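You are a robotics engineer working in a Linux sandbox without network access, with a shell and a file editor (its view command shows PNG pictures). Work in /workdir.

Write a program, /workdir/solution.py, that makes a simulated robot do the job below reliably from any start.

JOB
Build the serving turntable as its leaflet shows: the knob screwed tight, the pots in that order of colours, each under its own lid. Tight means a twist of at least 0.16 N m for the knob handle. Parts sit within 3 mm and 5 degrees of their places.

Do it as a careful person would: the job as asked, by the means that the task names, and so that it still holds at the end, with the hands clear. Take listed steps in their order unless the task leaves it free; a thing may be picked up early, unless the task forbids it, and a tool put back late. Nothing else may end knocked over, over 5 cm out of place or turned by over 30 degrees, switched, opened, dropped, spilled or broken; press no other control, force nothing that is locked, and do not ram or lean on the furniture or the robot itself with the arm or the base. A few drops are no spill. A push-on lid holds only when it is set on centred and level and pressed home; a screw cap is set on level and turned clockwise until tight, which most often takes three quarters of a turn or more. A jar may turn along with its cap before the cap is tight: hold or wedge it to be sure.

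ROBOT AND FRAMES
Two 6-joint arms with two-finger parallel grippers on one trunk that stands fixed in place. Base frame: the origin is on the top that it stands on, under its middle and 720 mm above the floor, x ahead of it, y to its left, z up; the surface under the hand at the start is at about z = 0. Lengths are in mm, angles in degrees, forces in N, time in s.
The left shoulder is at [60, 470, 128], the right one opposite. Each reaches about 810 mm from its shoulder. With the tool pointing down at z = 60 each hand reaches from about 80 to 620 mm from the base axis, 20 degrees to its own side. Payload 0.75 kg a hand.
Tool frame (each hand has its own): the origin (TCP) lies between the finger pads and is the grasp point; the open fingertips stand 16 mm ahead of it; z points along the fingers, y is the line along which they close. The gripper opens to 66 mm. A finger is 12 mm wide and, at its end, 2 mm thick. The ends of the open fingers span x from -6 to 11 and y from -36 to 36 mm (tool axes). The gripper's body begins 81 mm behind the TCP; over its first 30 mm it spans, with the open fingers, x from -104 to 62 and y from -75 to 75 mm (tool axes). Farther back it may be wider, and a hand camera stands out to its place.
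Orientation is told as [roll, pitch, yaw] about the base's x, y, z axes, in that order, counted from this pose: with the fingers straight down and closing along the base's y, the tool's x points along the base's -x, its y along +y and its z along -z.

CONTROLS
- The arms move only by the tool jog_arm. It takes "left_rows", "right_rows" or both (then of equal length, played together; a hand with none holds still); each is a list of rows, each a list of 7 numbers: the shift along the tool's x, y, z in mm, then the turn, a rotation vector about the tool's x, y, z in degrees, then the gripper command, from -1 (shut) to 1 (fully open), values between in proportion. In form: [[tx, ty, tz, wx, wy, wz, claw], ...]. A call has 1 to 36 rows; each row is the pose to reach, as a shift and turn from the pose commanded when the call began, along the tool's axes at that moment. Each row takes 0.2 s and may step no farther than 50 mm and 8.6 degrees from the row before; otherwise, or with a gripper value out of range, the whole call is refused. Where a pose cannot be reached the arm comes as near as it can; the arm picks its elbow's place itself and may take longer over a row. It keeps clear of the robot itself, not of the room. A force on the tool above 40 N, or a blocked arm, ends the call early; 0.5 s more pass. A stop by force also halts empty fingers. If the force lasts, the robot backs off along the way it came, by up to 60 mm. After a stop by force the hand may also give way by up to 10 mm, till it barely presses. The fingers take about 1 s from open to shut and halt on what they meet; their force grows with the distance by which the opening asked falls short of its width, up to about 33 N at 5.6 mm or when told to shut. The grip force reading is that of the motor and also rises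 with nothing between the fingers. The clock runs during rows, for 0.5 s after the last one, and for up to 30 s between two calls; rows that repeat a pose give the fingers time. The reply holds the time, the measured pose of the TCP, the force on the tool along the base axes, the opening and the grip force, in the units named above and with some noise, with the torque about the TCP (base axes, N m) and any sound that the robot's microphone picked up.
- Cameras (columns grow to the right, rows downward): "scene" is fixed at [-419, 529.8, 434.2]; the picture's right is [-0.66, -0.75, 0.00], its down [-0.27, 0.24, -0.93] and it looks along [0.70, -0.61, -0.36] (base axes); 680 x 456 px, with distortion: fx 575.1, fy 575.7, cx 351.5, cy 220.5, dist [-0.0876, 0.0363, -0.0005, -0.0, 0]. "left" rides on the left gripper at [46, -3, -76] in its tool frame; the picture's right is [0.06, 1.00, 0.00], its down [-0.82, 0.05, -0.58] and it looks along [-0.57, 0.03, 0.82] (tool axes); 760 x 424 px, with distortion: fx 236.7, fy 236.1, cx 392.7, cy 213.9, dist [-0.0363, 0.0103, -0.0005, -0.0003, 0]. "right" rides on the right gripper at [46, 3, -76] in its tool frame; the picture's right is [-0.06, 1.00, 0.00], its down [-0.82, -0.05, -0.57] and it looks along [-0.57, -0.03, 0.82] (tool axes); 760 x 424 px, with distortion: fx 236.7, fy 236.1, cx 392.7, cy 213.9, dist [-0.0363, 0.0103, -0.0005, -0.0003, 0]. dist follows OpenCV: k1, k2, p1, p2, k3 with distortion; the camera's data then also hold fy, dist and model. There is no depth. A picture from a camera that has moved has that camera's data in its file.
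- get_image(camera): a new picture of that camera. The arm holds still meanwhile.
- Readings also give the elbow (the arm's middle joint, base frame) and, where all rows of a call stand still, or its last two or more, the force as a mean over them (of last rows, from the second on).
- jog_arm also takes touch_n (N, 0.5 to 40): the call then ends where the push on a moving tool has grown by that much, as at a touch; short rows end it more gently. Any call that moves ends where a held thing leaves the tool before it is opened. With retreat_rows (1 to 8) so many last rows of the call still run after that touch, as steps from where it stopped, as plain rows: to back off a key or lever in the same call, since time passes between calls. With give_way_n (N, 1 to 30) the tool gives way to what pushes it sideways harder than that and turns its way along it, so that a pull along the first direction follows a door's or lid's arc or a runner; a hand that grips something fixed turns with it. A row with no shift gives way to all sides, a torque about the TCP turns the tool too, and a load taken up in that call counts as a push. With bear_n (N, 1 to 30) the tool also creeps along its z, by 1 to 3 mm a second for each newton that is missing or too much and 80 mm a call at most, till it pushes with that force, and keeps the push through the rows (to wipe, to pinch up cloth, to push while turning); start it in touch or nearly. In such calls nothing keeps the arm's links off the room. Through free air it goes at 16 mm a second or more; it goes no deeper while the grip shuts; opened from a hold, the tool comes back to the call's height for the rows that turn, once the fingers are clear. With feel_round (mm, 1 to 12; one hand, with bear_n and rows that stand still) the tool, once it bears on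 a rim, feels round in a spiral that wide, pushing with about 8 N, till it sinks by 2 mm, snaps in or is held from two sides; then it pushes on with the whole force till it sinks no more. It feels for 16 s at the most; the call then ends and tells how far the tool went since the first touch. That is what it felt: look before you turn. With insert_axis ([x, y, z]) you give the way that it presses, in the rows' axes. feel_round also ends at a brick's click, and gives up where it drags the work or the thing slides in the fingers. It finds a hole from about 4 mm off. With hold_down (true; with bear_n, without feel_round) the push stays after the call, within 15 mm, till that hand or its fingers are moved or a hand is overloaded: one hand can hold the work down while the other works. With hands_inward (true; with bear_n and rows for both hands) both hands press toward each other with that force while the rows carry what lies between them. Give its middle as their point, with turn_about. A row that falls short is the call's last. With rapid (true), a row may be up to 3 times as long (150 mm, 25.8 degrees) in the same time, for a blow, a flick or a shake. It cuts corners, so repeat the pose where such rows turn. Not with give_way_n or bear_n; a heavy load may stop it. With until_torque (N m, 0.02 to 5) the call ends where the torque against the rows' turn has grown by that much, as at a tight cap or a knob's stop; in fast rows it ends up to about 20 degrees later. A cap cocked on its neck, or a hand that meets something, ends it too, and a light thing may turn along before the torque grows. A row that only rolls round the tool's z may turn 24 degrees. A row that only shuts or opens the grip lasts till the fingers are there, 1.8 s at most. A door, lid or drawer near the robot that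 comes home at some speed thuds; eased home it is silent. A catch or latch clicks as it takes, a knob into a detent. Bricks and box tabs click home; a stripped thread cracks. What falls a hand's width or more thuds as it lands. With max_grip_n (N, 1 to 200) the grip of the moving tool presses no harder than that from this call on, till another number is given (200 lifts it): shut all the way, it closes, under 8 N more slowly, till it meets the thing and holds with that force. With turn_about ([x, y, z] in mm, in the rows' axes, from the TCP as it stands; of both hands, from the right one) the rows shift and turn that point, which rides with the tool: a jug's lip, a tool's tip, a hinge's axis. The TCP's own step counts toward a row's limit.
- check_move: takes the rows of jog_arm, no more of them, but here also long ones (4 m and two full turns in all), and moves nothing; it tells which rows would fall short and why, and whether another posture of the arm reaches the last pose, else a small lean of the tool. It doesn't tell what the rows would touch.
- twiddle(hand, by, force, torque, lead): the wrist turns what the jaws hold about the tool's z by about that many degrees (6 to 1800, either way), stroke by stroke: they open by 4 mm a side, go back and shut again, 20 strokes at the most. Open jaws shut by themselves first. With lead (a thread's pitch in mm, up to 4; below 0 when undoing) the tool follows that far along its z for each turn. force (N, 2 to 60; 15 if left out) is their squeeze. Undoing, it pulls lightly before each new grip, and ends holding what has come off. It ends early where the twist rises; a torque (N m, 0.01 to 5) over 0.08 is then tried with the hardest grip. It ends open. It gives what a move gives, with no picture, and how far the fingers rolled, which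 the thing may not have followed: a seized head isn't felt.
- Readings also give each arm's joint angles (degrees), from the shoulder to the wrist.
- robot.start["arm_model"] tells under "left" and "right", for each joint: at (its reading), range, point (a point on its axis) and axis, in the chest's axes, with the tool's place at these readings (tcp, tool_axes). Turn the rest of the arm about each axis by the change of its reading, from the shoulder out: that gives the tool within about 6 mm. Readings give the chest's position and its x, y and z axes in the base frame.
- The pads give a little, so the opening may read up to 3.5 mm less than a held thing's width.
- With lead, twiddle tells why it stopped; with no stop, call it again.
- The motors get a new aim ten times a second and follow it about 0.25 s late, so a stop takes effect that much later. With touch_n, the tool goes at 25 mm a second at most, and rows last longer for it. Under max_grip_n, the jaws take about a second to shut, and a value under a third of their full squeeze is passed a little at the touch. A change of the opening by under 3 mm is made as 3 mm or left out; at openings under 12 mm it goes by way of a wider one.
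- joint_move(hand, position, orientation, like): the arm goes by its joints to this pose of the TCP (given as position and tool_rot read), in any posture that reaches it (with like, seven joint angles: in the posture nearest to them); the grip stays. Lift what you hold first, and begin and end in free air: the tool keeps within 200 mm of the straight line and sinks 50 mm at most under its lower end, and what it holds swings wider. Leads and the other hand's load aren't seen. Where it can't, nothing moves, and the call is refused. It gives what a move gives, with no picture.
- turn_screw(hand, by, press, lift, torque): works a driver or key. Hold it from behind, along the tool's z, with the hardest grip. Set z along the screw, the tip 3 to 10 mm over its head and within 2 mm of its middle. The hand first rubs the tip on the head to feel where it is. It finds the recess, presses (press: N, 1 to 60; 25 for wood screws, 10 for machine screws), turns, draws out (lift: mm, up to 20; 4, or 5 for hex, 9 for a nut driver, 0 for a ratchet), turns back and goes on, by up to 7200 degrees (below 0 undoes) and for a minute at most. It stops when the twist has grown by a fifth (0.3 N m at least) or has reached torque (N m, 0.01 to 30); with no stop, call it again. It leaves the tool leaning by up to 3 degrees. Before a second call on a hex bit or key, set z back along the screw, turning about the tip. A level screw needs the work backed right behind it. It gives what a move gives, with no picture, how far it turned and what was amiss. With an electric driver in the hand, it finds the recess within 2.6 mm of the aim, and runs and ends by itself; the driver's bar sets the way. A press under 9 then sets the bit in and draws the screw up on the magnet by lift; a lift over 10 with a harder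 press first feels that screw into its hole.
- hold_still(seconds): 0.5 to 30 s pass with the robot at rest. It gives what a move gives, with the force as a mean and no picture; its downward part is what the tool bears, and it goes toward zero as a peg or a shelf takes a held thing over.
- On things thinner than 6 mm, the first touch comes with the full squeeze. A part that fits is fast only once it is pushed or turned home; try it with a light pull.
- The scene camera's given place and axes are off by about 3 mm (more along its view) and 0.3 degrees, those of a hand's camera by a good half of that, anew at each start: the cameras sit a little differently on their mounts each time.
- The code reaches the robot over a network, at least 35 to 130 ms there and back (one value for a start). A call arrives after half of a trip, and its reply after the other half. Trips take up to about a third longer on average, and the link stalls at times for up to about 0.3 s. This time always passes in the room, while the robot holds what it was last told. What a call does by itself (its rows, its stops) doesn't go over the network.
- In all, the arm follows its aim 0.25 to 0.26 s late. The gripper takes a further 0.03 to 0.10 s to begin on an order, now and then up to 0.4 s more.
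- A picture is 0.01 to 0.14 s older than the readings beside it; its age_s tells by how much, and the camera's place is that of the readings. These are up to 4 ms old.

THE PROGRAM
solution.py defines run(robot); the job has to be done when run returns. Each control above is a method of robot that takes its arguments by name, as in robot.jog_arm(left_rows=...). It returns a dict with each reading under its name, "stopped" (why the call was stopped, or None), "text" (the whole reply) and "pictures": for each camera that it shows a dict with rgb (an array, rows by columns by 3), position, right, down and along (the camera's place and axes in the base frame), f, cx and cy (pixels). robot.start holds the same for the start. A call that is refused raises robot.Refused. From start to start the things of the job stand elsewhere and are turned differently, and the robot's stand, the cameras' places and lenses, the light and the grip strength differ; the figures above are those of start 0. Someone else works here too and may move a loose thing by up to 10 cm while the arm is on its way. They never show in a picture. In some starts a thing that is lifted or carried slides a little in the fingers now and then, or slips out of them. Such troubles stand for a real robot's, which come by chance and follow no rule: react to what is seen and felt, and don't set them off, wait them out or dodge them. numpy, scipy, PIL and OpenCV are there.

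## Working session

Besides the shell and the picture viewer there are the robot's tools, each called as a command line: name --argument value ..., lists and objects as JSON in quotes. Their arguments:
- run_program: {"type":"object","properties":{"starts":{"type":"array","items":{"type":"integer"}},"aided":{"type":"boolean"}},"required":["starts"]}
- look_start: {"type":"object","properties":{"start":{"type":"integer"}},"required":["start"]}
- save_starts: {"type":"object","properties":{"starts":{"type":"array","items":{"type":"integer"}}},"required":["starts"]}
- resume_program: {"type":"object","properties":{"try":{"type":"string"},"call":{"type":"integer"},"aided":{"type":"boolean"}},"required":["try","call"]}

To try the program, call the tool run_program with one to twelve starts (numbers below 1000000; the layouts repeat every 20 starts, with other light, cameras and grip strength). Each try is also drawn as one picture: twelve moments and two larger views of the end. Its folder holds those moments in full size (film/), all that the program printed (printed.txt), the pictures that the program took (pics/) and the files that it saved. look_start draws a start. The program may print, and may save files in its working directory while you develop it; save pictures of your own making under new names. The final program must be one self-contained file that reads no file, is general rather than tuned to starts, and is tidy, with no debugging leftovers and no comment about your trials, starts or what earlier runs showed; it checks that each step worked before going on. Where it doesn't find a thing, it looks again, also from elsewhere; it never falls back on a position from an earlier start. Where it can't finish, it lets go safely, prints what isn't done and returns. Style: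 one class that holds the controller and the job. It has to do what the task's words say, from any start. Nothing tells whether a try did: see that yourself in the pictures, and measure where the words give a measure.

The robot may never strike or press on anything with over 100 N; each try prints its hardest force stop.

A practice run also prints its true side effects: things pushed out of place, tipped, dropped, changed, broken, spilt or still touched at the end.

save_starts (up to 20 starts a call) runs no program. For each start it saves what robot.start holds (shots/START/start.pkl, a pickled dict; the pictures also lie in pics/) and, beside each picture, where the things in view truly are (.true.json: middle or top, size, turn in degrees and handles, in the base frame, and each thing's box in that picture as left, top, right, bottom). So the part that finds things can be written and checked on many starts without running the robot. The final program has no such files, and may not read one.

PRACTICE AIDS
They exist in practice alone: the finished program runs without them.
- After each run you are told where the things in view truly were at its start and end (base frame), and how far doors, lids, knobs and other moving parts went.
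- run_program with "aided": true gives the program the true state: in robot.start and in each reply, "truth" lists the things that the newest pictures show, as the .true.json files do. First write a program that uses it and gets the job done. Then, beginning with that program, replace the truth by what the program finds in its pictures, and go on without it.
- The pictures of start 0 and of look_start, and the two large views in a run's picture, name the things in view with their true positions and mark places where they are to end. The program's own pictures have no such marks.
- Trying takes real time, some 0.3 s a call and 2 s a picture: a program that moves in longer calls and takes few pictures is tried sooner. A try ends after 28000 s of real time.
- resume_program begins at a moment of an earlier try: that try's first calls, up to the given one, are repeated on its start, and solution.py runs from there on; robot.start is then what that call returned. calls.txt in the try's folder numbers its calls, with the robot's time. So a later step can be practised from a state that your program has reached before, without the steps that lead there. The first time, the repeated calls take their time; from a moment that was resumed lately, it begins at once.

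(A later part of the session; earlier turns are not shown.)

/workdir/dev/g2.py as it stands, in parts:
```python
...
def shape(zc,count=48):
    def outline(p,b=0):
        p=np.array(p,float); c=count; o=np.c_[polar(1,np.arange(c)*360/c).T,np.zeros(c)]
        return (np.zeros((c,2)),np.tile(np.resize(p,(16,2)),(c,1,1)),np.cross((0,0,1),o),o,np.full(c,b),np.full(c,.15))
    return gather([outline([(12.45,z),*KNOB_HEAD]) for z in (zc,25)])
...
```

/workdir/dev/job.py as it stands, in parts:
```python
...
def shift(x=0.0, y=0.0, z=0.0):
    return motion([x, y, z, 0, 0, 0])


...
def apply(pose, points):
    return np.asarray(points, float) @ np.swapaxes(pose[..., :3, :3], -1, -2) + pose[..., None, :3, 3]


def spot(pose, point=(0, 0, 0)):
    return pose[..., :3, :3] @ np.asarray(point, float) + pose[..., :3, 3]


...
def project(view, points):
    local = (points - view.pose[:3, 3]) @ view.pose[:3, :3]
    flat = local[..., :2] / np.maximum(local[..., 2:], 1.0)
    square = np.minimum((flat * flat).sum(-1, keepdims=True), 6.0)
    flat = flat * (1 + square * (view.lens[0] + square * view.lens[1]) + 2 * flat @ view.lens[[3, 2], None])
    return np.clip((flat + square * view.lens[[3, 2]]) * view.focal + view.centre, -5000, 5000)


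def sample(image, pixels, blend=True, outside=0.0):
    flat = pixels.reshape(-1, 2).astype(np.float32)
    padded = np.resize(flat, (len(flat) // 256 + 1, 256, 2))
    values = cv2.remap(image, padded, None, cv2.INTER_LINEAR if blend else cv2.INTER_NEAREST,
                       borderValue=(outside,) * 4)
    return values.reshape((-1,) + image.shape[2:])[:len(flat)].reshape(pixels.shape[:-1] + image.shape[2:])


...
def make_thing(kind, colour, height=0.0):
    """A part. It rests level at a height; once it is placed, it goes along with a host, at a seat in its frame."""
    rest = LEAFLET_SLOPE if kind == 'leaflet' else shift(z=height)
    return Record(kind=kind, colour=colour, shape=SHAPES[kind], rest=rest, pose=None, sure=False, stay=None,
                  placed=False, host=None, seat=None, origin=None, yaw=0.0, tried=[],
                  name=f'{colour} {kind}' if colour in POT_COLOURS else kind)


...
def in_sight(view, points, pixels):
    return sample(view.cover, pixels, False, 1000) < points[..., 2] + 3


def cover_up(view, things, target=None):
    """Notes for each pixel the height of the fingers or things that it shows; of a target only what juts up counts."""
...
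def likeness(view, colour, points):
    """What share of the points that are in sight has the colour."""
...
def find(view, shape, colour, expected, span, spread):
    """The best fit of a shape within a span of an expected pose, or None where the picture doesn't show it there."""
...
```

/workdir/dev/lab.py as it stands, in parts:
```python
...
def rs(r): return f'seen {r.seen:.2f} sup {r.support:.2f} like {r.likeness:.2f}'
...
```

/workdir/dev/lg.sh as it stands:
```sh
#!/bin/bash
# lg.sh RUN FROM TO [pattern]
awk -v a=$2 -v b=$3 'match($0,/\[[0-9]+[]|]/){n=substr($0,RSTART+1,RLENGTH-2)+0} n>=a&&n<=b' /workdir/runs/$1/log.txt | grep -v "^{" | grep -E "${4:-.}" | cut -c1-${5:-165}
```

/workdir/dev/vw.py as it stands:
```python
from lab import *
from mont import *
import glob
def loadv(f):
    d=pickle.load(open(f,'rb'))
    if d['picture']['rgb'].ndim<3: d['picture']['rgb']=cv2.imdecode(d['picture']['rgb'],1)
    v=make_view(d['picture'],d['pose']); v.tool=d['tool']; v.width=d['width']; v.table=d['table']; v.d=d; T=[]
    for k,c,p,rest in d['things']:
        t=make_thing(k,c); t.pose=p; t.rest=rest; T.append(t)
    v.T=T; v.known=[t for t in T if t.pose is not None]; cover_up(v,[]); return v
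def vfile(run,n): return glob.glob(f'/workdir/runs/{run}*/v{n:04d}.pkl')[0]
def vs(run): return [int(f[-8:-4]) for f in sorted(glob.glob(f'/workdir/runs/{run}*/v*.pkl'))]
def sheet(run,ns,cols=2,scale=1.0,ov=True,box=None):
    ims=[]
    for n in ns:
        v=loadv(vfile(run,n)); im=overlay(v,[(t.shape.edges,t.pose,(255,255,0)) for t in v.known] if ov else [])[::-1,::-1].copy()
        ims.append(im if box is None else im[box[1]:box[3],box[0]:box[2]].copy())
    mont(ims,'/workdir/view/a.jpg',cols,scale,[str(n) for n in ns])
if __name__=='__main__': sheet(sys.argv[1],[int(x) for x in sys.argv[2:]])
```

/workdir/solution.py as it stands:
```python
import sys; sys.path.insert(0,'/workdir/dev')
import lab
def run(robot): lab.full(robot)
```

```bash
cd /workdir/dev && sed -n 331,860p parts/f_job.py
```

```text
            self.base.stay = first
            calibrate(self.arms, self.sightings, self.stays)
        self.put(self.base, self.stays[self.base.stay])
        self.base.sure = self.calibrated = True

    def scan(self, view, focus, refuted):
        """Measures again what lies loose, and looks all over the picture for what is missing or has gone."""
        for thing in self.things:
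            if thing.host or thing is self.leaflet and self.order:
                continue
            if thing.pose is not None:
                result = self.sight(view, thing)
                if result and convincing(result):
                    thing.sure = True
                    if thing is self.leaflet:
                        self.order = read_colours(view, result)
                elif thing is focus or not result and plainly_shown(view, thing):
                    thing.pose, thing.sure, self.lead = None, False, spot(thing.pose)
            if not thing.sure and (thing.pose is None or not result):
                self.discover(view, thing, refuted)

    def discover(self, view, thing, refuted):
        """Looks all over a picture for a thing, at each height at which it may lie."""
        guess, rest, thing.pose = thing.pose, thing.rest, None
        for height in (BALL_BLOCK, 0, BALL_SEAT) if thing.kind == 'ball' and self.holes else [self.floor(thing, None)]:
            thing.rest = rest if thing is self.leaflet else shift(z=height)
            result = self.measure(view, thing, 400)
            if result and result.seen > 0.45 and self.floor(thing, result.pose) == height \
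                    and (thing.placed or gaps(spot(result.pose)[None] + (0, 0, 60), self.obstacles()) > -9) \
                    and (convincing(result) or guess is None and all(apart(result.pose, pose) > 25 for pose in refuted)):
                thing.shape = result.shape
                return self.put(thing, result.pose)
        thing.pose, thing.rest = guess, rest

    def floor(self, thing, pose):
        """The height at which a thing rests if it lies at a place."""
        if thing.kind != 'ball':
            return PLATTER_SEAT * (thing is self.base.host)
        if self.holes is None or any(apart(pose, hole) < 9 for hole in self.holes):
            return BALL_BLOCK
        return BALL_SEAT * (self.base.pose is not None and apart(pose, self.base.pose) < 98)

    def overlook(self, point, arm=None, roll=0):
        """An arm, and poses in free air, the best first, from which its camera has a good view of a point."""
        arm = arm or min(self.arms, key=lambda arm: np.linalg.norm(point - arm.shoulder))
        above = shift(*point) @ shift(z=160) @ turn(z=bearing(point - arm.shoulder))
        poses = [within_reach(arm, above @ shift(x=-back) @ attitude(0, back / 6) @ turn(z=roll))
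                 for back in (0, 60, -60, 120, 180)]
        return arm, sorted(poses, key=lambda pose: -min(15, room(pose, OPEN, self.obstacles())))

    def look_over(self, point, arm=None, roll=0):
        arm, poses = self.overlook(point, arm, roll)
        arm.opening = OPEN
        self.travel(arm, poses)
        return self.look(arm)

    def search(self):
        """Looks from one lookout after the other, and closer at what is doubtful, till every part is found."""
        lookouts = [(arm, [station(arm, *lookout)]) for lookouts in (LOOKOUTS[:4], LOOKOUTS[4:])
                    for arm in (self.right, self.left) for lookout in lookouts]
        if self.holes and self.lead is not None:
            lookouts.sort(key=lambda lookout: apart(lookout[1][0], shift(*self.lead)))
            lookouts.insert(0, self.overlook(self.lead))
        refuted = []
        for count in range(60):
            wanted = [thing for thing in self.things if not thing.sure or thing is self.leaflet and not self.order]
            focus = next((thing for thing in wanted if thing.pose is not None), None)
            if not wanted:
                self.holes = self.holes or [ball.pose for ball in self.balls]
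                return
            if focus and (self.holes or count >= 8):
                refuted.append(focus.pose)
                arm, poses = self.overlook(spot(focus.pose))
            elif lookouts:
                focus, (arm, poses) = None, lookouts.pop(0)
            else:
                break
            arm.opening = OPEN
            try:
                self.travel(arm, poses)
            except Setback:
                pass
            self.scan(self.look(arm), focus, refuted)
        raise Unfinished('these were not found: ' + ', '.join(thing.name for thing in wanted))

    def locate(self, view, thing):
        """Measures where a thing is now, or the turntable that bears it; looks again from higher up if need be."""
        arm = view.arm
        if thing.kind == 'pot' and thing.placed and not self.lids[thing.colour].placed and self.sight(view, thing):
            return
        while thing.host:
            thing = thing.host
        if self.sight(view, thing):
            return
        start = actual(arm, arm.joints)
        self.move(arm, shift(z=15) @ start)
        self.move(arm, within_reach(arm, shift(z=70) @ start), 20)
        if not self.sight(self.look(arm), thing):
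            thing.sure, self.lead = False, spot(thing.pose)
            raise Setback(f'the {thing.name} is not where it was')
        self.go(arm, [start])

    def seated(self, view, thing):
        """Whether a picture shows a placed part in its seat. For the knob it notes how far that is screwed down."""
        if thing is not self.knob:
            result = self.measure(view, thing, 6, (5, 5, 4, 4, 4, 5))
            return bool(result) and apart(result.pose, thing.pose) < 6.5 and slant(result.pose) < 6 \
                and abs(result.pose[2, 3] - thing.pose[2, 3]) < 3
        cover_up(view, self.obstacles(), thing)
        result = find_along(view, thing, (-2 - self.thread, THREAD + 2 - self.thread), 0.4, 0.3)
        if result.seen < 0.45 or result.support < 0.45:
            return False
        self.set_thread(result.pose[2, 3] - PLATTER_SEAT - KNOB_SEAT)
        return True

    def set_thread(self, left):
        """Notes how much thread the knob has left to go."""
        self.thread = np.clip(left, 0, THREAD)
        self.knob.seat = shift(z=KNOB_SEAT + self.thread)
        self.knob.rest = shift(z=PLATTER_SEAT) @ self.knob.seat
        self.put(self.platter, self.platter.pose)

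    def confirm(self, arm, things):
        """Checks from here, and then from elsewhere, that parts sit in their seats; those that don't are loose."""
        centre = spot(self.base.pose, (0, 0, 40 * self.platter.placed))
        for roll in (None, 0, 70, -70):
            view = self.look(arm) if roll is None else self.look_over(centre, arm, roll)
            self.sight(view, self.base.host or self.base)
            things = [thing for thing in things if not self.seated(view, thing)]
            if not things:
                return
        for thing in things:
            thing.placed, thing.host, thing.sure, self.lead = False, None, False, spot(thing.pose)
        raise Setback('not in its seat: ' + ', '.join(thing.name for thing in things))

    # ------------------------------------------------------------ taking and setting down

    def ways(self, arm, thing, point):
        """Costs and poses, the best first, of a hand that takes a thing such that it can set it on a point."""
        grasp, others = GRASPS[thing.kind], self.obstacles(thing)

        def leaning(lean):
            grip = grip_for(thing.kind, lean)
            for setting, _ in islice(holds(arm, point, grip, grasp.opening, headroom(grasp), others), 1):
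                for taking, tool in holds(arm, spot(thing.pose), grip, grasp.opening, hover_rise(thing), others,
                                          thing.tried):
                    yield taking + setting + abs(lean) / 8, tool

        return merge(*map(leaning, grasp.leans), key=lambda way: way[0])

    def effort(self, arm, thing, point):
        return next(self.ways(arm, thing, point), [np.inf])[0]

    def approach(self, arm, thing, point):
        """Brings the open fingers round a thing, after a look from right above it."""
        arm.opening, height = GRASPS[thing.kind].opening, hover_rise(thing)
        for _ in range(3):
            planned = thing.pose
            hover = self.travel(arm, (shift(z=height) @ tool for _, tool in self.ways(arm, thing, point)), height)
            view = self.look(arm)
            self.locate(view, thing)
            for other in self.obstacles(thing):
                if other.kind in GRASPS and not other.placed and apart(other.pose, thing.pose) < 130:
                    self.sight(view, other)
            goal = shift(z=-height) @ shift(*(spot(thing.pose) - spot(planned))) @ hover
            if apart(planned, thing.pose) < 6 and room(goal, arm.opening, self.obstacles(thing)) > -3:
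                thing.tried.append(heading_of(goal))
                return self.descend(arm, thing, goal, height)
        raise Setback(f'the {thing.name} does not stay where it is seen')

    def descend(self, arm, thing, goal, height):
        above = shift(z=height - 8) @ goal
        if not self.drive(arm, [*line(actual(arm, arm.joints), above, 6), *line(above, goal, 9)]) \
                or max(rise(arm, goal), apart(actual(arm, arm.joints), goal)) > 7:
            raise Setback(f'the hand did not get round the {thing.name}')
        self.settle(arm, goal, 0.9)

    def shut(self, arm, thing):
        self.set_opening(arm, 0.0, GRASPS[thing.kind].width - 1.5)
        if not grips(arm, thing):
            raise Setback(f'the {thing.name} was not gripped')

    def lift(self, arm, thing, pose):
        """Grips and lifts a thing that lies between the fingers at a pose."""
        arm.grip, arm.free_lag = np.linalg.inv(actual(arm, arm.joints)) @ pose, arm.lag.copy()
        arm.grip[1, 3] = 0
        arm.held, thing.origin, thing.stay = thing, thing.pose, None
        self.shut(arm, thing)
        self.move(arm, shift(z=12) @ actual(arm, arm.joints), 4)
        check_hold(arm)

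    def take(self, arm, thing, point):
        self.approach(arm, thing, point)
        self.lift(arm, thing, thing.pose)

    def measure_grip(self, view):
        """Measures how the held part lies in the hand; where that isn't plain, it is worth a second grip."""
        arm, thing = view.arm, view.arm.held
        sink, slide, tilt = GRASPS[thing.kind].slack
        cover_up(view, [thing], thing)
        result = find_along(view, thing, (-sink, 3), slide, tilt)
        if result.support > 0.45:
            arm.grip = np.linalg.inv(view.tool) @ result.pose
            self.orient(view)
        elif len(thing.tried) < 2:
            raise Setback(f'the {thing.name} has shifted in the fingers')
        return result

    def bring(self, arm, point, aside=0.0):
        """Carries the held part to above a point, or outward of it, and tells the hand's heading there."""
        grasp = GRASPS[arm.held.kind]

        def hover(tool):
            return max((within_reach(arm, shift(z=grasp.entry + grasp.hover) @ tool @ shift(y=side))
                        for side in (aside, -aside)), key=lambda pose: apart(pose, self.base.pose))

        ways = holds(arm, point, arm.grip, grasp.opening, headroom(grasp), self.obstacles())
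        return heading_of(self.travel(arm, (hover(tool) for _, tool in ways)))

    def insert(self, arm, goal):
        """Lowers the held part into its seat, feeling round where it catches, and tells whether it is in."""
        for aim, passed in GRASPS[arm.held.kind].stages:
            pressed = shift(z=aim) @ goal
            self.move(arm, pressed, 4, learn=0)
            for radius in (2.4, 3.6):
                if grips(arm, arm.held) and rise(arm, goal) > passed:
                    self.feel_round(arm, pressed, radius)
            if not grips(arm, arm.held) or rise(arm, goal) > passed:
                return False
        return True

    def feel_round(self, arm, pressed, radius):
        """Rubs the held part round a pose. The knob bears the robot's own search, which is wider and presses harder."""
        if arm.held is self.knob:
            self.read(self.robot.jog_arm(**with_grip(arm, np.zeros((3, 6))), bear_n=4, feel_round=radius + 1.6))
            self.sync(arm)
        else:
            self.drive(arm, spiral(pressed, radius), learn=0)

    def set_in(self, arm, host, seat):
        """Sets the held part in a seat of a host and keeps hold of it; tells the tool's pose with the part home."""
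        thing, grasp = arm.held, GRASPS[arm.held.kind]
        for _ in range(grasp.tries):
            heading = self.bring(arm, spot(host.pose @ seat), grasp.aside)
            check_hold(arm)
            view = self.look(arm)
            if grasp.slack:
                self.measure_grip(view)
            if thing is not self.platter:
                self.locate(view, host)
            goal = tool_for(spot(host.pose @ seat), heading, arm.grip)
            above, over = shift(z=grasp.entry + 5) @ goal, shift(z=headroom(grasp)) @ goal
            if self.drive(arm, [*line(actual(arm, arm.joints), over, 12), *line(over, above, 6)]):
                self.settle(arm, above, grasp.aim)
                if grips(arm, thing) and self.insert(arm, goal):
                    return goal
            check_hold(arm)
        raise Setback(f'the {thing.name} does not go in')

    def let_go(self, arm, thing):
        """Opens the fingers and lifts them clear of a thing."""
        self.set_opening(arm, GRASPS[thing.kind].opening)
        if arm.held:
            arm.held, arm.lag = None, arm.free_lag
        self.move(arm, within_reach(arm, shift(z=hover_rise(thing)) @ actual(arm, arm.joints)), 8)

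    def leave(self, arm, host, seat):
        """Leaves the held part in its seat."""
        thing = arm.held
        thing.placed, thing.host, thing.seat, thing.tried = True, host, seat, []
        thing.rest = shift(z=(host.pose @ seat)[2, 3])
        self.put(thing, host.pose @ seat)
        self.let_go(arm, thing)

    def put_back(self, arm):
        """Sets the held part down where it was taken from."""
        thing, point = arm.held, spot(arm.held.origin)
        goal = tool_for(point, self.bring(arm, point), arm.grip)
        self.move(arm, shift(z=8) @ goal, 8)
        self.settle(arm, shift(z=6) @ goal, 1.2)
        self.move(arm, goal, 3, learn=0)
        self.let_go(arm, thing)
        thing.pose = thing.origin

    def free_hands(self):
        """After a setback: puts back what is held, and lifts the open hands. What was handled is to be found again."""
        for arm in self.arms:
            thing = arm.held
            if thing:
                thing.sure, self.lead = False, spot(thing.origin)
                if grips(arm, thing):
                    self.put_back(arm)
                    continue
                self.lead = spot(actual(arm, arm.joints) @ arm.grip) * (1, 1, 0)
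                thing.pose, arm.held, arm.lag = None, None, arm.free_lag
            if not arm.parked:
                if arm.opening == 0:
                    self.set_opening(arm, min(OPEN, max(arm.width + 14, 36)))
                tool = actual(arm, arm.joints)
                self.move(arm, within_reach(arm, shift(z=np.clip(170 - tool[2, 3], 0, 50)) @ tool))

    # ------------------------------------------------------------ the leaflet's steps

    def set_ball(self):
        """Sets a ball in the free ring that is farthest from the balls' side."""
        seat = max(self.free_rings(), key=lambda seat: apart(self.base.pose @ seat, shift(*self.left.shoulder)))
        point = spot(self.base.pose @ seat)
        ball, arm = min(product(loose(self.balls), self.arms), key=lambda choice: self.effort(
            choice[1], choice[0], point) + choice[0].pose[1, 3] / 100 + (choice[1] is self.right))
        self.take(arm, ball, point)
        self.set_in(arm, self.base, seat)
        self.leave(arm, self.base, seat)
        self.confirm(arm, [ball])

    def free_rings(self):
        seats = [shift(*ring, BALL_SEAT) for ring in RINGS]
        return [seat for seat in seats if all(apart(seat, ball.seat) > 1 for ball in self.balls if ball.placed)]

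    def set_platter(self):
        seat = shift(z=PLATTER_SEAT)
        arm = min(self.arms, key=lambda arm: self.effort(arm, self.platter, spot(self.base.pose @ seat)))
        self.locate(self.look_over(spot(self.base.pose), arm), self.base)
        self.confirm(arm, self.balls)
        self.take(arm, self.platter, spot(self.base.pose @ seat))
        self.set_in(arm, self.base, seat)
        pose = actual(arm, arm.joints) @ arm.grip
        # From now on the platter hides the base, which is therefore reckoned from it.
        self.base.host, self.base.seat = self.platter, np.linalg.inv(seat)
        self.platter.placed, self.platter.rest = True, seat
        self.put(self.platter, pose)
        self.let_go(arm, self.platter)
        self.locate(self.look(arm), self.platter)

    def shortfall(self):
        """How far the spindle stands beyond the reach of the right hand pointing straight down."""
        pose = self.platter.pose @ shift(z=KNOB_SEAT + THREAD + hover_rise(self.knob) - 4) @ np.linalg.inv(TURNING_GRIP)
        return apart(pose, within_reach(self.right, pose))

    def draw_near(self):
        """Slides the turntable by its hub to where the knob can be turned with the wrist alone."""
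        arm, platter = self.right, self.platter
        way = shift(*polar(self.shortfall() + 8, bearing(arm.shoulder - spot(platter.pose))))
        self.approach(arm, platter, spot(way @ platter.pose))
        self.shut(arm, platter)
        start = actual(arm, arm.joints)
        self.move(arm, way @ start, 3, learn=0)
        self.put(platter, actual(arm, arm.joints) @ np.linalg.inv(start) @ platter.pose)
        self.sync(arm)
        self.let_go(arm, platter)
        self.locate(self.look(arm), platter)

    def stand_up_knob(self):
        """Takes the fallen knob with the hand leaning one way, and sets it on its foot by leaning the other way."""
        knob, opening = self.knob, GRASPS['knob'].opening
        view = self.look_over(spot(knob.pose))
        self.locate(view, knob)
        if knob.shape is SHAPES['knob']:
            return
        arm, pose, others = view.arm, knob.pose @ ON_ITS_SIDE, self.obstacles(knob)
        tools = [pose @ shift(z=41) @ attitude(180 * (lean > 0), lean) @ shift(-3.7, 0, -8) for lean in RIGHTING_LEANS]
        tools = [tool for tool in tools if room(tool, opening, others) > -3
                 and any(holds(arm, spot(knob.pose), np.linalg.inv(tool) @ pose, opening, 15, others))]
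        arm.opening = opening
        self.descend(arm, knob, shift(z=-45) @ self.travel(arm, [shift(z=45) @ tool for tool in tools], 45), 45)
        knob.shape = SHAPES['knob']
        self.lift(arm, knob, pose)
        self.put_back(arm)

    def start_knob(self):
        """Stands the knob on the end of the spindle."""
        arm, seat = self.right, shift(z=KNOB_SEAT + THREAD)
        self.take(arm, self.knob, spot(self.platter.pose @ seat))
        self.set_in(arm, self.platter, seat)
        self.sync(arm)
        self.leave(arm, self.platter, seat)
        self.confirm(arm, [self.knob])

    def tighten_knob(self):
        """Screws the knob down stroke by stroke, till the wrist feels the twist that is asked for and some more."""
        arm, knob, push = self.right, self.knob, 6
        self.approach(arm, knob, spot(knob.pose))
        for _ in range(14):
            self.roll(arm, STROKE[0], 22)
            view = self.look(arm)
            self.locate(view, knob)
            self.seated(view, knob)
            self.settle(arm, tool_for(spot(knob.pose), heading_of(actual(arm, arm.joints)), TURNING_GRIP), 0.7)
            self.shut(arm, knob)
            self.press(arm, 6)
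            free = self.roll(arm, STROKE[1], 12, until_torque=0.12)
            if not grips(arm, knob):
                raise Setback('the fingers have slipped off the knob')
            if not free:
                self.press(arm, push)
                twist, push = np.median([self.twist(arm) for _ in range(3)]), min(push + 4, 16)
                self.sync(arm)
                if twist > TIGHT:
                    break
            self.set_opening(arm, GRASPS['knob'].opening)
        else:
            raise Setback('the knob does not get tight')
        self.let_go(arm, knob)
        self.confirm(arm, [knob])
        if self.thread > 3:
            raise Setback('the knob is not down on the hub')
        self.tight = True

    def twist(self, arm):
        self.roll(arm, min(arm.aim[5] + 10, 170), 2.5)
        return abs(self.reply[arm.name + '_ft_torque'][2])

    def fill(self, seats):
        """Sets one of the parts, each given with its host and seat; turns the platter if none of those is near."""
        arm = self.right
        poses = [host.pose @ seat for _, host, seat in seats]
        near = [apart(pose, shift(*arm.shoulder)) < NEAR for pose in poses]
        if not any(near) and self.turn_platter(poses):
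            return
        costs = [self.effort(arm, thing, spot(pose)) + 100 * (not close)
                 for (thing, _, _), pose, close in zip(seats, poses, near)]
        thing, host, seat = seats[np.argmin(costs)]
        self.take(arm, thing, spot(host.pose @ seat))
        self.set_in(arm, host, seat)
        self.leave(arm, host, seat)
        self.confirm(arm, [thing])

    def turn_platter(self, poses):
        """Turns the platter by one of its pots so as to bring the poses near, and tells whether there was a way."""
        arm = self.right

        def spin(angle):
            return self.platter.pose @ turn(z=angle) @ np.linalg.inv(self.platter.pose)

        def distances(poses):
            return apart(np.array(poses), shift(*arm.shoulder))

        choices = [(np.maximum(distances(spin(angle) @ poses) - (NEAR - 25), 0).clip(0, 40).sum() + abs(angle) / 30,
                    angle, pot) for angle in range(-150, 151, 6) for pot in self.pots.values() if pot.placed
                   and distances([spin(angle * share) @ pot.pose for share in (0, 0.5, 1)]).max() < NEAR + 10
                   and distances(spin(angle) @ poses).min() < NEAR - 10]
        if not choices:
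            return False
        _, angle, pot = min(choices, key=lambda choice: choice[0])
        self.approach(arm, pot, spot(pot.pose))
        self.shut(arm, pot)
        start, angle = actual(arm, arm.joints), np.clip(angle, arm.joints[5] - 145, arm.joints[5] + 145)
        self.drive(arm, [spin(angle * share) @ start for share in eased(abs(angle) / 5)], learn=0)
        self.put(self.platter, self.platter.pose @ turn(z=heading_of(actual(arm, arm.joints)) - heading_of(start)))
        self.let_go(arm, pot)
        self.confirm(arm, [self.lids[pot.colour] if self.lids[pot.colour].placed else pot])
        return True

    def step(self):
        """Does what comes next, and tells whether the job is done."""
        if not self.calibrated:
            self.calibrate_arms()
        self.search()
        if loose(self.balls):
            self.set_ball()
        elif not self.platter.placed:
            self.set_platter()
        elif not self.tight and self.shortfall() > 0:
            self.draw_near()
        elif self.knob.shape is SHAPES['fallen knob']:
            self.stand_up_knob()
        elif not self.knob.placed:
            self.start_knob()
        elif not self.tight:
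            self.tighten_knob()
        elif loose(self.pots.values()):
            self.fill([(pot, self.platter, shift(*WELLS[self.order.index(pot.colour)], POT_SEAT))
                       for pot in loose(self.pots.values())])
        elif loose(self.lids.values()):
            self.fill([(lid, self.pots[lid.colour], shift(z=LID_SEAT)) for lid in loose(self.lids.values())])
        else:
            self.confirm(self.right, list(self.lids.values()))
            return True
        return False

    def assemble(self):
        setbacks = 0
        for _ in range(90):
            try:
                if setbacks:
                    self.free_hands()
                if self.step():
                    return
                setbacks = 0
            except (Setback, self.robot.Refused) as setback:
                print(f'Setback: {setback}')
                setbacks += 1
                if setbacks > 7:
                    break
        raise Unfinished('there were too many setbacks')

    def withdraw(self):
        """Ends with both hands empty and clear of the work."""
        for action in (self.free_hands, *(partial(self.retire, arm) for arm in self.arms)):
            try:
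                action()
            except (Setback, self.robot.Refused) as setback:
                print(f'Setback: {setback}')

    def retire(self, arm):
        """Parks an arm; a part that could not be put back is first set down right where it is."""
        if arm.held:
            tool = actual(arm, arm.joints)
            self.move(arm, shift(z=-spot(tool @ arm.grip)[2]) @ tool, 5, touch_n=8)
            self.let_go(arm, arm.held)
        if not arm.parked:
            self.park(arm)

    def run(self):
        try:
            self.assemble()
            print('The turntable is built.')
        except Unfinished as reason:
            parts = [thing.name for thing in loose(self.things) if thing.kind in GRASPS]
            print(f'Not done, as {reason}. Not placed: {", ".join(parts) or "nothing"}.',
                  '' if self.tight else 'The knob is not tight.')
        self.withdraw()


def run(robot):
    TurntableJob(robot).run()
```

```bash
cd /workdir/dev && cat lab.py dg.py build.py mont.py
```

```text
# development harness around the job: logging, overlays, checkpoints
import pickle,sys,time,traceback,copy,os
from job import *
import job
np.set_printoptions(precision=1,suppress=True,linewidth=220)
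LOG=[None]
def note(*a):
    if LOG[0] is None: LOG[0]=open('log.txt','w')
    print(*a,file=LOG[0],flush=True)
def both(*a): print(*a); note(*a)
class Counter:
    def __init__(s,robot,n=0): s.r=robot; s.n=n; s.start=robot.start; s.Refused=robot.Refused; s.last=None; s.truth={}
    def __getattr__(s,k):
        f=getattr(s.r,k)
        def g(**a):
            s.n+=1
            try: r=f(**a)
            except s.Refused as e: both(f'  [{s.n}] REFUSED',str(e)[:200]); raise
            s.last=r; t=r.get('text','')
            if k=='check_move':
                if 'short' in t: note(f'  [{s.n}] refused way',t[t.find('row'):][:110])
            elif r.get('stopped') or 'reach' in t or 'short' in t: (note if 'torque grew' in str(r.get('stopped')) or 'it sank' in str(r.get('stopped')) else both)(f'  [{s.n}] {k} STOP',(r.get('stopped') or t[max(0,t.find('short')-70):][:110]).replace('\n',' ')[:200])
            if any(w in t.lower() for w in('sound','heard','click','thud')): both(f'  [{s.n}] SOUND',[l[:150] for l in t.split('\n') if any(w in l.lower() for w in('sound','heard','click','thud'))])
            return r
        return g
def overlay(v,items):
    im=v.picture['rgb'][...,::-1].copy()
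    for edges,P,col in items:
        _,u,_,seen=show(v,edges,P)
        for x in u[seen].round().astype(int): im[min(max(x[1],0),423),min(max(x[0],0),759)]=col
    return im
def rs(r): return f'seen {r.seen:.2f} sup {r.support:.2f} like {r.likeness:.2f}'
class Lab(TurntableJob):
    verbose=True; until=None
    def log(s,*a): note(f'[{s.robot.n}|{s.reply["clock"]:.0f}s]',*a)
    def look(s,arm):
        v=super().look(arm); v.n=s.robot.n; p=dict(v.picture); p['rgb']=cv2.imencode('.png',p['rgb'])[1]
        pickle.dump(dict(picture=p,pose=v.pose,tool=v.tool,width=v.width,table=v.table,arm=arm.name,held=arm.held and arm.held.name,grip=arm.grip,things=[(t.kind,t.colour,t.pose,t.rest) for t in s.things]),open(f'v{v.n:04d}.pkl','wb'))
        s.log('look',arm.name,spot(v.tool)); return v
    def measure(s,view,thing,span,*a,**k):
        r=super().measure(view,thing,span,*a,**k)
        if r or span<100: s.log('  see' if span<100 else '  FIND',thing.name,'none' if r is None else 'FALLEN '*(r.shape is SHAPES['fallen knob'])+f'{spot(r.pose)} {rs(r)} tilt {slant(r.pose):.1f}'+(f' d={spot(r.pose)-spot(thing.pose)}' if thing.pose is not None else ''))
        return r
    def measure_grip(s,view):
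        g=view.arm.grip; r=super().measure_grip(view)
        if r: s.log('  grip',view.arm.held.name,f'{between(g,view.arm.grip)} sup {r.support:.2f} w {view.arm.width}' if r.support>.45 else f'sup {r.support:.2f} none')
        return r
    def feel_round(s,arm,pressed,radius):
        super().feel_round(arm,pressed,radius)
        if arm.held is s.knob: s.state(arm,s.goal,'    spiral')
    def set_thread(s,left):
        s.log('  thread %.1f'%left); super().set_thread(left)
    def state(s,arm,goal=None,tag=''):
        T=actual(arm,arm.joints); s.log(tag,'at',spot(T),'' if goal is None else f'err {spot(T)-spot(goal)} rot {between(goal,T)[3:]}','w',arm.width,'F',s.reply[arm.name+'_contact_force'],'T',s.reply[arm.name+'_ft_torque'])
    def shut(s,arm,thing):
        T=actual(arm,arm.joints); s.log('shut on',thing.name,'lean %.0f'%slant(T),'j6 %.0f'%arm.joints[5],'in tool',between(T,thing.pose@shift(z=GRASPS[thing.kind].height))[:3])
        try: super().shut(arm,thing)
        finally: s.log('  width',arm.width)
    def insert(s,arm,goal):
        s.state(arm,goal,'insert '+arm.held.name); s.goal=goal; ok=super().insert(arm,goal); s.goal=None; s.log('  inserted',ok); return ok
    def drive(s,arm,poses,*a,**k):
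        ok=super().drive(arm,poses,*a,**k)
        if getattr(s,'goal',None) is not None: s.state(arm,s.goal,'    spiral' if len(poses)==33 else '    down')
        return ok
    def roll(s,arm,angle,pace,**k):
        ok=super().roll(arm,angle,pace,**k)
        if angle>-150: s.state(arm,None,f'  roll {ok} j6 {arm.joints[5]:.0f}')
        return ok
    def free_hands(s):
        s.goal=None; super().free_hands()
    def step(s):
        s.save(s.robot.n)
        if s.until and s.until(s): raise Unfinished('stop asked')
        try: return super().step()
        except Setback as e: s.log('SETBACK',e); print(f'[{s.robot.n}]',end=' '); raise
    def search(s):
        n=s.robot.n; super().search()
        if s.robot.n>n: s.log('searched in',s.robot.n-n,'calls'); s.summary()
    def save(s,tag):
        d={k:v for k,v in s.__dict__.items() if k not in('robot','reply','until')}
        pickle.dump((s.robot.n,d),open(f'ck_{tag}.pkl','wb')); note('=== STEP',s.robot.n,'placed',sum(t.placed for t in s.things),'real %.0f'%(time.time()-T0))
    @classmethod
    def load(cls,robot,path):
        n,d=pickle.load(open(path,'rb')); s=cls.__new__(cls); s.__dict__.update(d); s.robot=Counter(robot,n); s.reply=robot.start
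        for t in s.things: t.shape=SHAPES['fallen knob' if t.shape.period==360 else t.kind]
        if 'left_position' in robot.start: s.read(robot.start)
        return s
    def summary(s):
        note('order',s.order); note('errors',s.left.errors,s.right.errors)
        note({t.name:None if t.pose is None else tuple(spot(t.pose)[:2].round().astype(int).tolist()) for t in s.things if t.kind!='ball'},[None if t.pose is None else tuple(spot(t.pose)[:2].round().astype(int).tolist()) for t in s.balls])
T0=time.time()
def full(robot): Lab(Counter(robot)).run()
import sys,glob,re
import numpy as np
for d in sorted(glob.glob(f'/workdir/runs/{sys.argv[1]}*')):
    L=open(d+'/log.txt').read().split('\n'); out=[]; ins=None; tw=[]; gr=[]; sp=[]; rf=[]
    for i,l in enumerate(L):
        n=re.match(r'\s*\[(\d+)',l); n=n and n[1]
        if 'searched in' in l: out.append(f'{n}:search '+l.split()[3])
        if 'SETBACK' in l: out.append(f'{n}:!'+l.split('SETBACK ')[1])
        if 'STOP' in l and 'torque grew' not in l: out.append(f'{n}:STOP '+l.split('): ')[-1][:28])
        if 'refused way' in l: rf.append(n)
        if 'SOUND' in l or 'REFUSED' in l: out.append(l.strip()[:90])
        if '] insert ' in l: ins=[l.split('insert ')[1].split(' at')[0],n,0]
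        if 'spiral at' in l: ins[2]+=1
        if 'inserted' in l and (ins[2] or 'False' in l): sp.append(f'{ins[1]}:{ins[0]} s{ins[2]}'+('' if 'True' in l else ' FAIL'))
        if '  roll ' in l: tw.append(l.split(', ')[-1][:-1]+('*' if 'False' in l else ''))
        if '  grip ' in l:
            if l.endswith('none'): gr.append(f'{n}:'+l.split('grip ')[1])
            else:
                x=np.array(l.split('[')[2].split(']')[0].split(),float)
                if np.abs(x[:2]).max()>2 or abs(x[2])>3 or np.abs(x[3:5]).max()>3.5: gr.append(f'{n}:'+l.split('grip ')[1].split(' [')[0]+str(x[:5].tolist()))
    print(d[14:],'|',' ; '.join(out)); print('   ins',sp,'refused',len(rf),rf[::6]); print('   twist',' '.join(tw)); print('   grip',gr)
import glob,sys
s=''.join(open(f).read().rstrip('\n')+'\n\n\n' for f in sorted(glob.glob('/workdir/dev/parts/*.py'))).rstrip('\n')+'\n'
open('/workdir/dev/job.py','w').write(s)
if len(sys.argv)>1: open('/workdir/solution.py','w').write(s)
import cv2,numpy as np,sys
def mont(files,out,cols=2,scale=1.0,labels=None):
    ims=[cv2.imread(f) if isinstance(f,str) else f for f in files]
    ims=[cv2.resize(i,None,fx=scale,fy=scale,interpolation=cv2.INTER_AREA if scale<1 else cv2.INTER_CUBIC) for i in ims]
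    h=max(i.shape[0] for i in ims); w=max(i.shape[1] for i in ims)
    o=[]
    for k,(f,i) in enumerate(zip(files,ims)):
        i=cv2.copyMakeBorder(i,0,h-i.shape[0],0,w-i.shape[1],0)
        t=labels[k] if labels else (f.split('/')[-1][:-4] if isinstance(f,str) else str(k))
        cv2.putText(i,t,(5,h-8),0,0.55,(0,255,255),1,cv2.LINE_AA); o.append(i)
    while len(o)%cols: o.append(np.zeros((h,w,3),np.uint8))
    cv2.imwrite(out,np.vstack([np.hstack(o[r:r+cols]) for r in range(0,len(o),cols)]),[cv2.IMWRITE_JPEG_QUALITY,92])
if __name__=='__main__':
    mont(sys.argv[4:],sys.argv[1],int(sys.argv[2]),float(sys.argv[3]))
def crop(f,x0,y0,x1,y1,s,flip=False):
    i=(cv2.imread(f) if isinstance(f,str) else f)[max(0,y0):y1,max(0,x0):x1]
    if flip: i=i[::-1,::-1]
    return cv2.resize(i,None,fx=s,fy=s,interpolation=cv2.INTER_CUBIC)
```

```bash
cd /workdir/dev && ./lg.sh 029_start27 55 135 "look|knob|SETB|searched" 150 | head -90; python vw.py 029_start27 63 66 69 72 91 94
```

```text
[57|66s] look right [239.5 -76.  139.4]
[60|70s] look right [244.  -60.7 130.1]
[63|73s] look right [270.9 -69.6 229.6]
[66|78s] look right [ 410.3 -239.6  229.9]
[69|83s] look right [ 279.8 -300.5  239.8]
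[72|87s] look right [ 139.1 -209.5  272. ]
[72|87s]   FIND knob [ 405.1 -174.4    0. ] seen 0.50 sup 0.67 like 0.53 tilt 0.0
[77|96s] look left [269.3  69.9 229.5]
[77|96s]   see knob none
[77|96s]   FIND knob FALLEN [368.1  43.2   0. ] seen 0.29 sup 0.51 like 0.90 tilt 0.0
[80|100s] look left [409.9 241.  230.1]
[80|100s]   see knob none
[83|104s] look left [279.6 300.3 239.1]
[83|104s]   see knob none
[86|107s] look left [140.4 210.3 270. ]
[86|107s]   see knob none
[86|107s]   FIND knob [355.8  68.8  -0. ] seen 0.46 sup 0.68 like 0.68 tilt 0.0
[91|114s] look right [ 234.3 -346.9  160.5]
[91|114s]   see knob none
[91|114s]   FIND knob [ 399.  -173.7    0. ] seen 0.54 sup 0.69 like 0.54 tilt 0.1
[94|118s] look right [ 143.7 -358.5  160.2]
[94|118s]   see knob [ 399.3 -175.8    0. ] seen 0.50 sup 0.74 like 0.56 tilt 0.0 d=[ 0.3 -2.1  0. ]
[99|127s] look left [133.1 177.4 170.9]
[99|127s]   see knob none
[102|130s] look left [105.2 278.4 169.8]
[102|130s]   see knob none
[102|130s] searched in 42 calls
[105|135s] look left [159.9  75.2  71.4]
[111|145s] look left [313.  -37.   93.1]
[115|151s] look left [314.4 -36.7  77.5]
[118|156s] look left [149.3 122.5  70.3]
[125|168s] look left [369.9  13.4  95.7]
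[129|174s] look left [372.   14.9  74.7]
[132|180s] look left [136.1 172.8  71.9]
```

View /workdir/view/a.jpg

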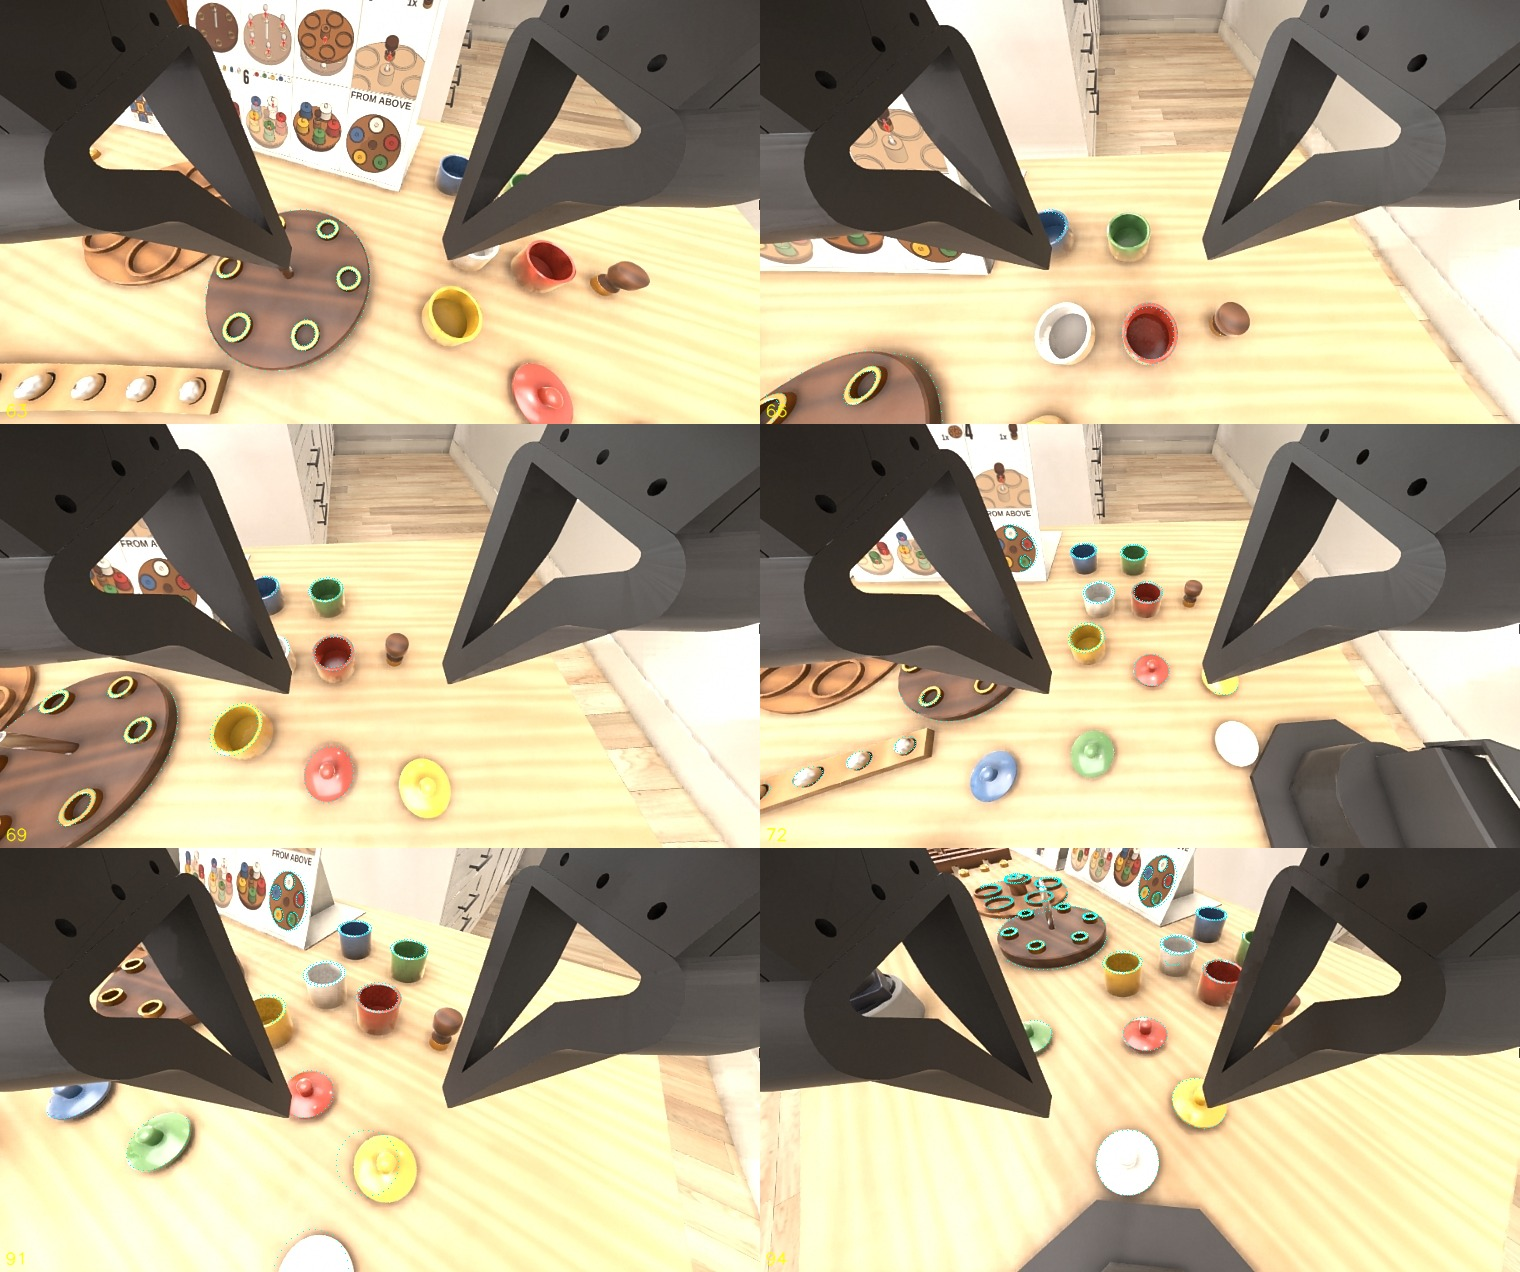

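```bash
cd /workdir/dev && cat > t20.py <<'E'
from vw import *
np.set_printoptions(precision=2,suppress=True)
for n in (63,66,69,72,91):
    v=loadv(vfile('029_start27',n))
    k=make_thing('knob','walnut'); k.pose=shift(403,-352,0)
    cover_up(v,[t for t in v.known if t.kind!='knob'],k)
    pts=apply(k.pose,k.shape.skin); px=project(v,pts)
    print(n,'table',v.table,'knob',np.median(sample(v.shades,px),0)-v.table,'rgb',np.median(sample(v.picture['rgb'].astype(np.float32),px),0),likeness(v,'walnut',pts),in_sight(v,pts,px).mean())
    r=find(v,k.shape,'walnut',k.pose,20,(50,50,.3,.3,.3,20)); print('   ',r and (spot(r.pose),rs(r)))
E
python t20.py; ls; ls ../shots 2>/dev/null | head -30
```

```text
63 table [ 0.05 -0.25  5.45] knob [ 0.28  0.01 -0.51] rgb [183.17 126.86  95.8 ] 0.2557705276397791 1.0
    None
66 table [ 0.05 -0.25  5.45] knob [ 0.28  0.02 -0.58] rgb [172.43 119.13  92.06] 0.29097593206095584 1.0
    (array([ 404.79, -349.81,   -0.02]), 'seen 1.00 sup 0.84 like 0.25')
69 table [ 0.05 -0.25  5.45] knob [ 0.27  0.01 -0.57] rgb [161.94 117.22  92.95] 0.28017265373479333 1.0
    (array([ 405.19, -349.82,    0.01]), 'seen 1.00 sup 0.88 like 0.25')
72 table [ 0.05 -0.25  5.45] knob [ 0.27  0.   -0.56] rgb [171.69 120.06  91.81] 0.29029457649296314 1.0
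    None
91 table [ 0.05 -0.25  5.45] knob [ 0.27  0.03 -0.47] rgb [171.44 130.09 102.05] 0.3086142605387664 0.8888888888888888
    (array([ 404.95, -350.59,   -0.02]), 'seen 0.75 sup 0.92 like 0.31')
__pycache__
an1.py
an2.py
build.py
c1.py
c2.py
chk_S.pkl
dg.py
e1.py
e2.py
e3.py
e4.py
ed.py
errfit.py
errfit2.py
exp1.py
exp10.py
exp2.py
exp3.py
exp4.py
exp5.py
exp6.py
exp7.py
exp8.py
exp9.py
fing.py
fing2.py
fing3.py
g1.py
g2.py
g3.py
g4.py
g5.py
geo.py
job.py
k1.py
k2.py
k3.py
k4.py
k5.py
k6.py
k7.py
k8.py
kD.pkl
kin.py
lab.py
labels.pkl
leaf1.py
leaf_106.pkl
leaf_119.pkl
leaf_203.pkl
leaf_205.pkl
leaf_208.pkl
leaf_209.pkl
leaf_215.pkl
leaf_217.pkl
lg.sh
mont.py
off1.py
off2.py
off3.py
off4.py
off5.py
off6.py
p1.py
p2.py
p3.py
p4.py
parts
parts_020
parts_021
parts_026
posefit.py
poses_005_0.pkl
poses_005_3.pkl
poses_005_5.pkl
t1.py
t2.py
t20.py
t3.py
t4.py
t5.py
tab.py
use.sh
views_106.pkl
views_119.pkl
views_203.pkl
views_205.pkl
views_208.pkl
views_209.pkl
views_215.pkl
views_217.pkl
vis0.py
vw.py
0
1
10
11
12
13
14
15
16
17
18
19
2
3
4
5
6
7
8
9
```

save_starts --starts '[1000,1001,1002,1003,1004,1005,1006,1007,1008,1009,1010,1011,1012,1013,1014,1015,1016,1017,1018,1019]'

```text
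shots/1000: start.pkl, pics/000_scene.true.json, pics/000_right.true.json, pics/000_left.true.json
shots/1001: start.pkl, pics/000_scene.true.json, pics/000_right.true.json, pics/000_left.true.json
shots/1002: start.pkl, pics/000_scene.true.json, pics/000_right.true.json, pics/000_left.true.json
shots/1003: start.pkl, pics/000_scene.true.json, pics/000_right.true.json, pics/000_left.true.json
shots/1004: start.pkl, pics/000_scene.true.json, pics/000_right.true.json, pics/000_left.true.json
shots/1005: start.pkl, pics/000_scene.true.json, pics/000_right.true.json, pics/000_left.true.json
shots/1006: start.pkl, pics/000_scene.true.json, pics/000_right.true.json, pics/000_left.true.json
shots/1007: start.pkl, pics/000_scene.true.json, pics/000_right.true.json, pics/000_left.true.json
shots/1008: start.pkl, pics/000_scene.true.json, pics/000_right.true.json, pics/000_left.true.json
shots/1009: start.pkl, pics/000_scene.true.json, pics/000_right.true.json, pics/000_left.true.json
shots/1010: start.pkl, pics/000_scene.true.json, pics/000_right.true.json, pics/000_left.true.json
shots/1011: start.pkl, pics/000_scene.true.json, pics/000_right.true.json, pics/000_left.true.json
shots/1012: start.pkl, pics/000_scene.true.json, pics/000_right.true.json, pics/000_left.true.json
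shots/1013: start.pkl, pics/000_scene.true.json, pics/000_right.true.json, pics/000_left.true.json
shots/1014: start.pkl, pics/000_scene.true.json, pics/000_right.true.json, pics/000_left.true.json
shots/1015: start.pkl, pics/000_scene.true.json, pics/000_right.true.json, pics/000_left.true.json
shots/1016: start.pkl, pics/000_scene.true.json, pics/000_right.true.json, pics/000_left.true.json
shots/1017: start.pkl, pics/000_scene.true.json, pics/000_right.true.json, pics/000_left.true.json
shots/1018: start.pkl, pics/000_scene.true.json, pics/000_right.true.json, pics/000_left.true.json
shots/1019: start.pkl, pics/000_scene.true.json, pics/000_right.true.json, pics/000_left.true.json
```

save_starts --starts '[1020,1021,1022,1023,1024,1025,1026,1027,1028,1029,1030,1031,1032,1033,1034,1035,1036,1037,1038,1039]'

```text
shots/1020: start.pkl, pics/000_scene.true.json, pics/000_right.true.json, pics/000_left.true.json
shots/1021: start.pkl, pics/000_scene.true.json, pics/000_right.true.json, pics/000_left.true.json
shots/1022: start.pkl, pics/000_scene.true.json, pics/000_right.true.json, pics/000_left.true.json
shots/1023: start.pkl, pics/000_scene.true.json, pics/000_right.true.json, pics/000_left.true.json
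shots/1024: start.pkl, pics/000_scene.true.json, pics/000_right.true.json, pics/000_left.true.json
shots/1025: start.pkl, pics/000_scene.true.json, pics/000_right.true.json, pics/000_left.true.json
shots/1026: start.pkl, pics/000_scene.true.json, pics/000_right.true.json, pics/000_left.true.json
shots/1027: start.pkl, pics/000_scene.true.json, pics/000_right.true.json, pics/000_left.true.json
shots/1028: start.pkl, pics/000_scene.true.json, pics/000_right.true.json, pics/000_left.true.json
shots/1029: start.pkl, pics/000_scene.true.json, pics/000_right.true.json, pics/000_left.true.json
shots/1030: start.pkl, pics/000_scene.true.json, pics/000_right.true.json, pics/000_left.true.json
shots/1031: start.pkl, pics/000_scene.true.json, pics/000_right.true.json, pics/000_left.true.json
shots/1032: start.pkl, pics/000_scene.true.json, pics/000_right.true.json, pics/000_left.true.json
shots/1033: start.pkl, pics/000_scene.true.json, pics/000_right.true.json, pics/000_left.true.json
shots/1034: start.pkl, pics/000_scene.true.json, pics/000_right.true.json, pics/000_left.true.json
shots/1035: start.pkl, pics/000_scene.true.json, pics/000_right.true.json, pics/000_left.true.json
shots/1036: start.pkl, pics/000_scene.true.json, pics/000_right.true.json, pics/000_left.true.json
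shots/1037: start.pkl, pics/000_scene.true.json, pics/000_right.true.json, pics/000_left.true.json
shots/1038: start.pkl, pics/000_scene.true.json, pics/000_right.true.json, pics/000_left.true.json
shots/1039: start.pkl, pics/000_scene.true.json, pics/000_right.true.json, pics/000_left.true.json
```

save_starts --starts '[27,1041,1042,1043,1044,1045,1046,1047,1048,1049,1050,1051,1052,1053,1054,1055,1056,1057,1058,1059]'

```text
shots/27: start.pkl, pics/000_scene.true.json, pics/000_right.true.json, pics/000_left.true.json
shots/1041: start.pkl, pics/000_scene.true.json, pics/000_right.true.json, pics/000_left.true.json
shots/1042: start.pkl, pics/000_scene.true.json, pics/000_right.true.json, pics/000_left.true.json
shots/1043: start.pkl, pics/000_scene.true.json, pics/000_right.true.json, pics/000_left.true.json
shots/1044: start.pkl, pics/000_scene.true.json, pics/000_right.true.json, pics/000_left.true.json
shots/1045: start.pkl, pics/000_scene.true.json, pics/000_right.true.json, pics/000_left.true.json
shots/1046: start.pkl, pics/000_scene.true.json, pics/000_right.true.json, pics/000_left.true.json
shots/1047: start.pkl, pics/000_scene.true.json, pics/000_right.true.json, pics/000_left.true.json
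shots/1048: start.pkl, pics/000_scene.true.json, pics/000_right.true.json, pics/000_left.true.json
shots/1049: start.pkl, pics/000_scene.true.json, pics/000_right.true.json, pics/000_left.true.json
shots/1050: start.pkl, pics/000_scene.true.json, pics/000_right.true.json, pics/000_left.true.json
shots/1051: start.pkl, pics/000_scene.true.json, pics/000_right.true.json, pics/000_left.true.json
shots/1052: start.pkl, pics/000_scene.true.json, pics/000_right.true.json, pics/000_left.true.json
shots/1053: start.pkl, pics/000_scene.true.json, pics/000_right.true.json, pics/000_left.true.json
shots/1054: start.pkl, pics/000_scene.true.json, pics/000_right.true.json, pics/000_left.true.json
shots/1055: start.pkl, pics/000_scene.true.json, pics/000_right.true.json, pics/000_left.true.json
shots/1056: start.pkl, pics/000_scene.true.json, pics/000_right.true.json, pics/000_left.true.json
shots/1057: start.pkl, pics/000_scene.true.json, pics/000_right.true.json, pics/000_left.true.json
shots/1058: start.pkl, pics/000_scene.true.json, pics/000_right.true.json, pics/000_left.true.json
shots/1059: start.pkl, pics/000_scene.true.json, pics/000_right.true.json, pics/000_left.true.json
```

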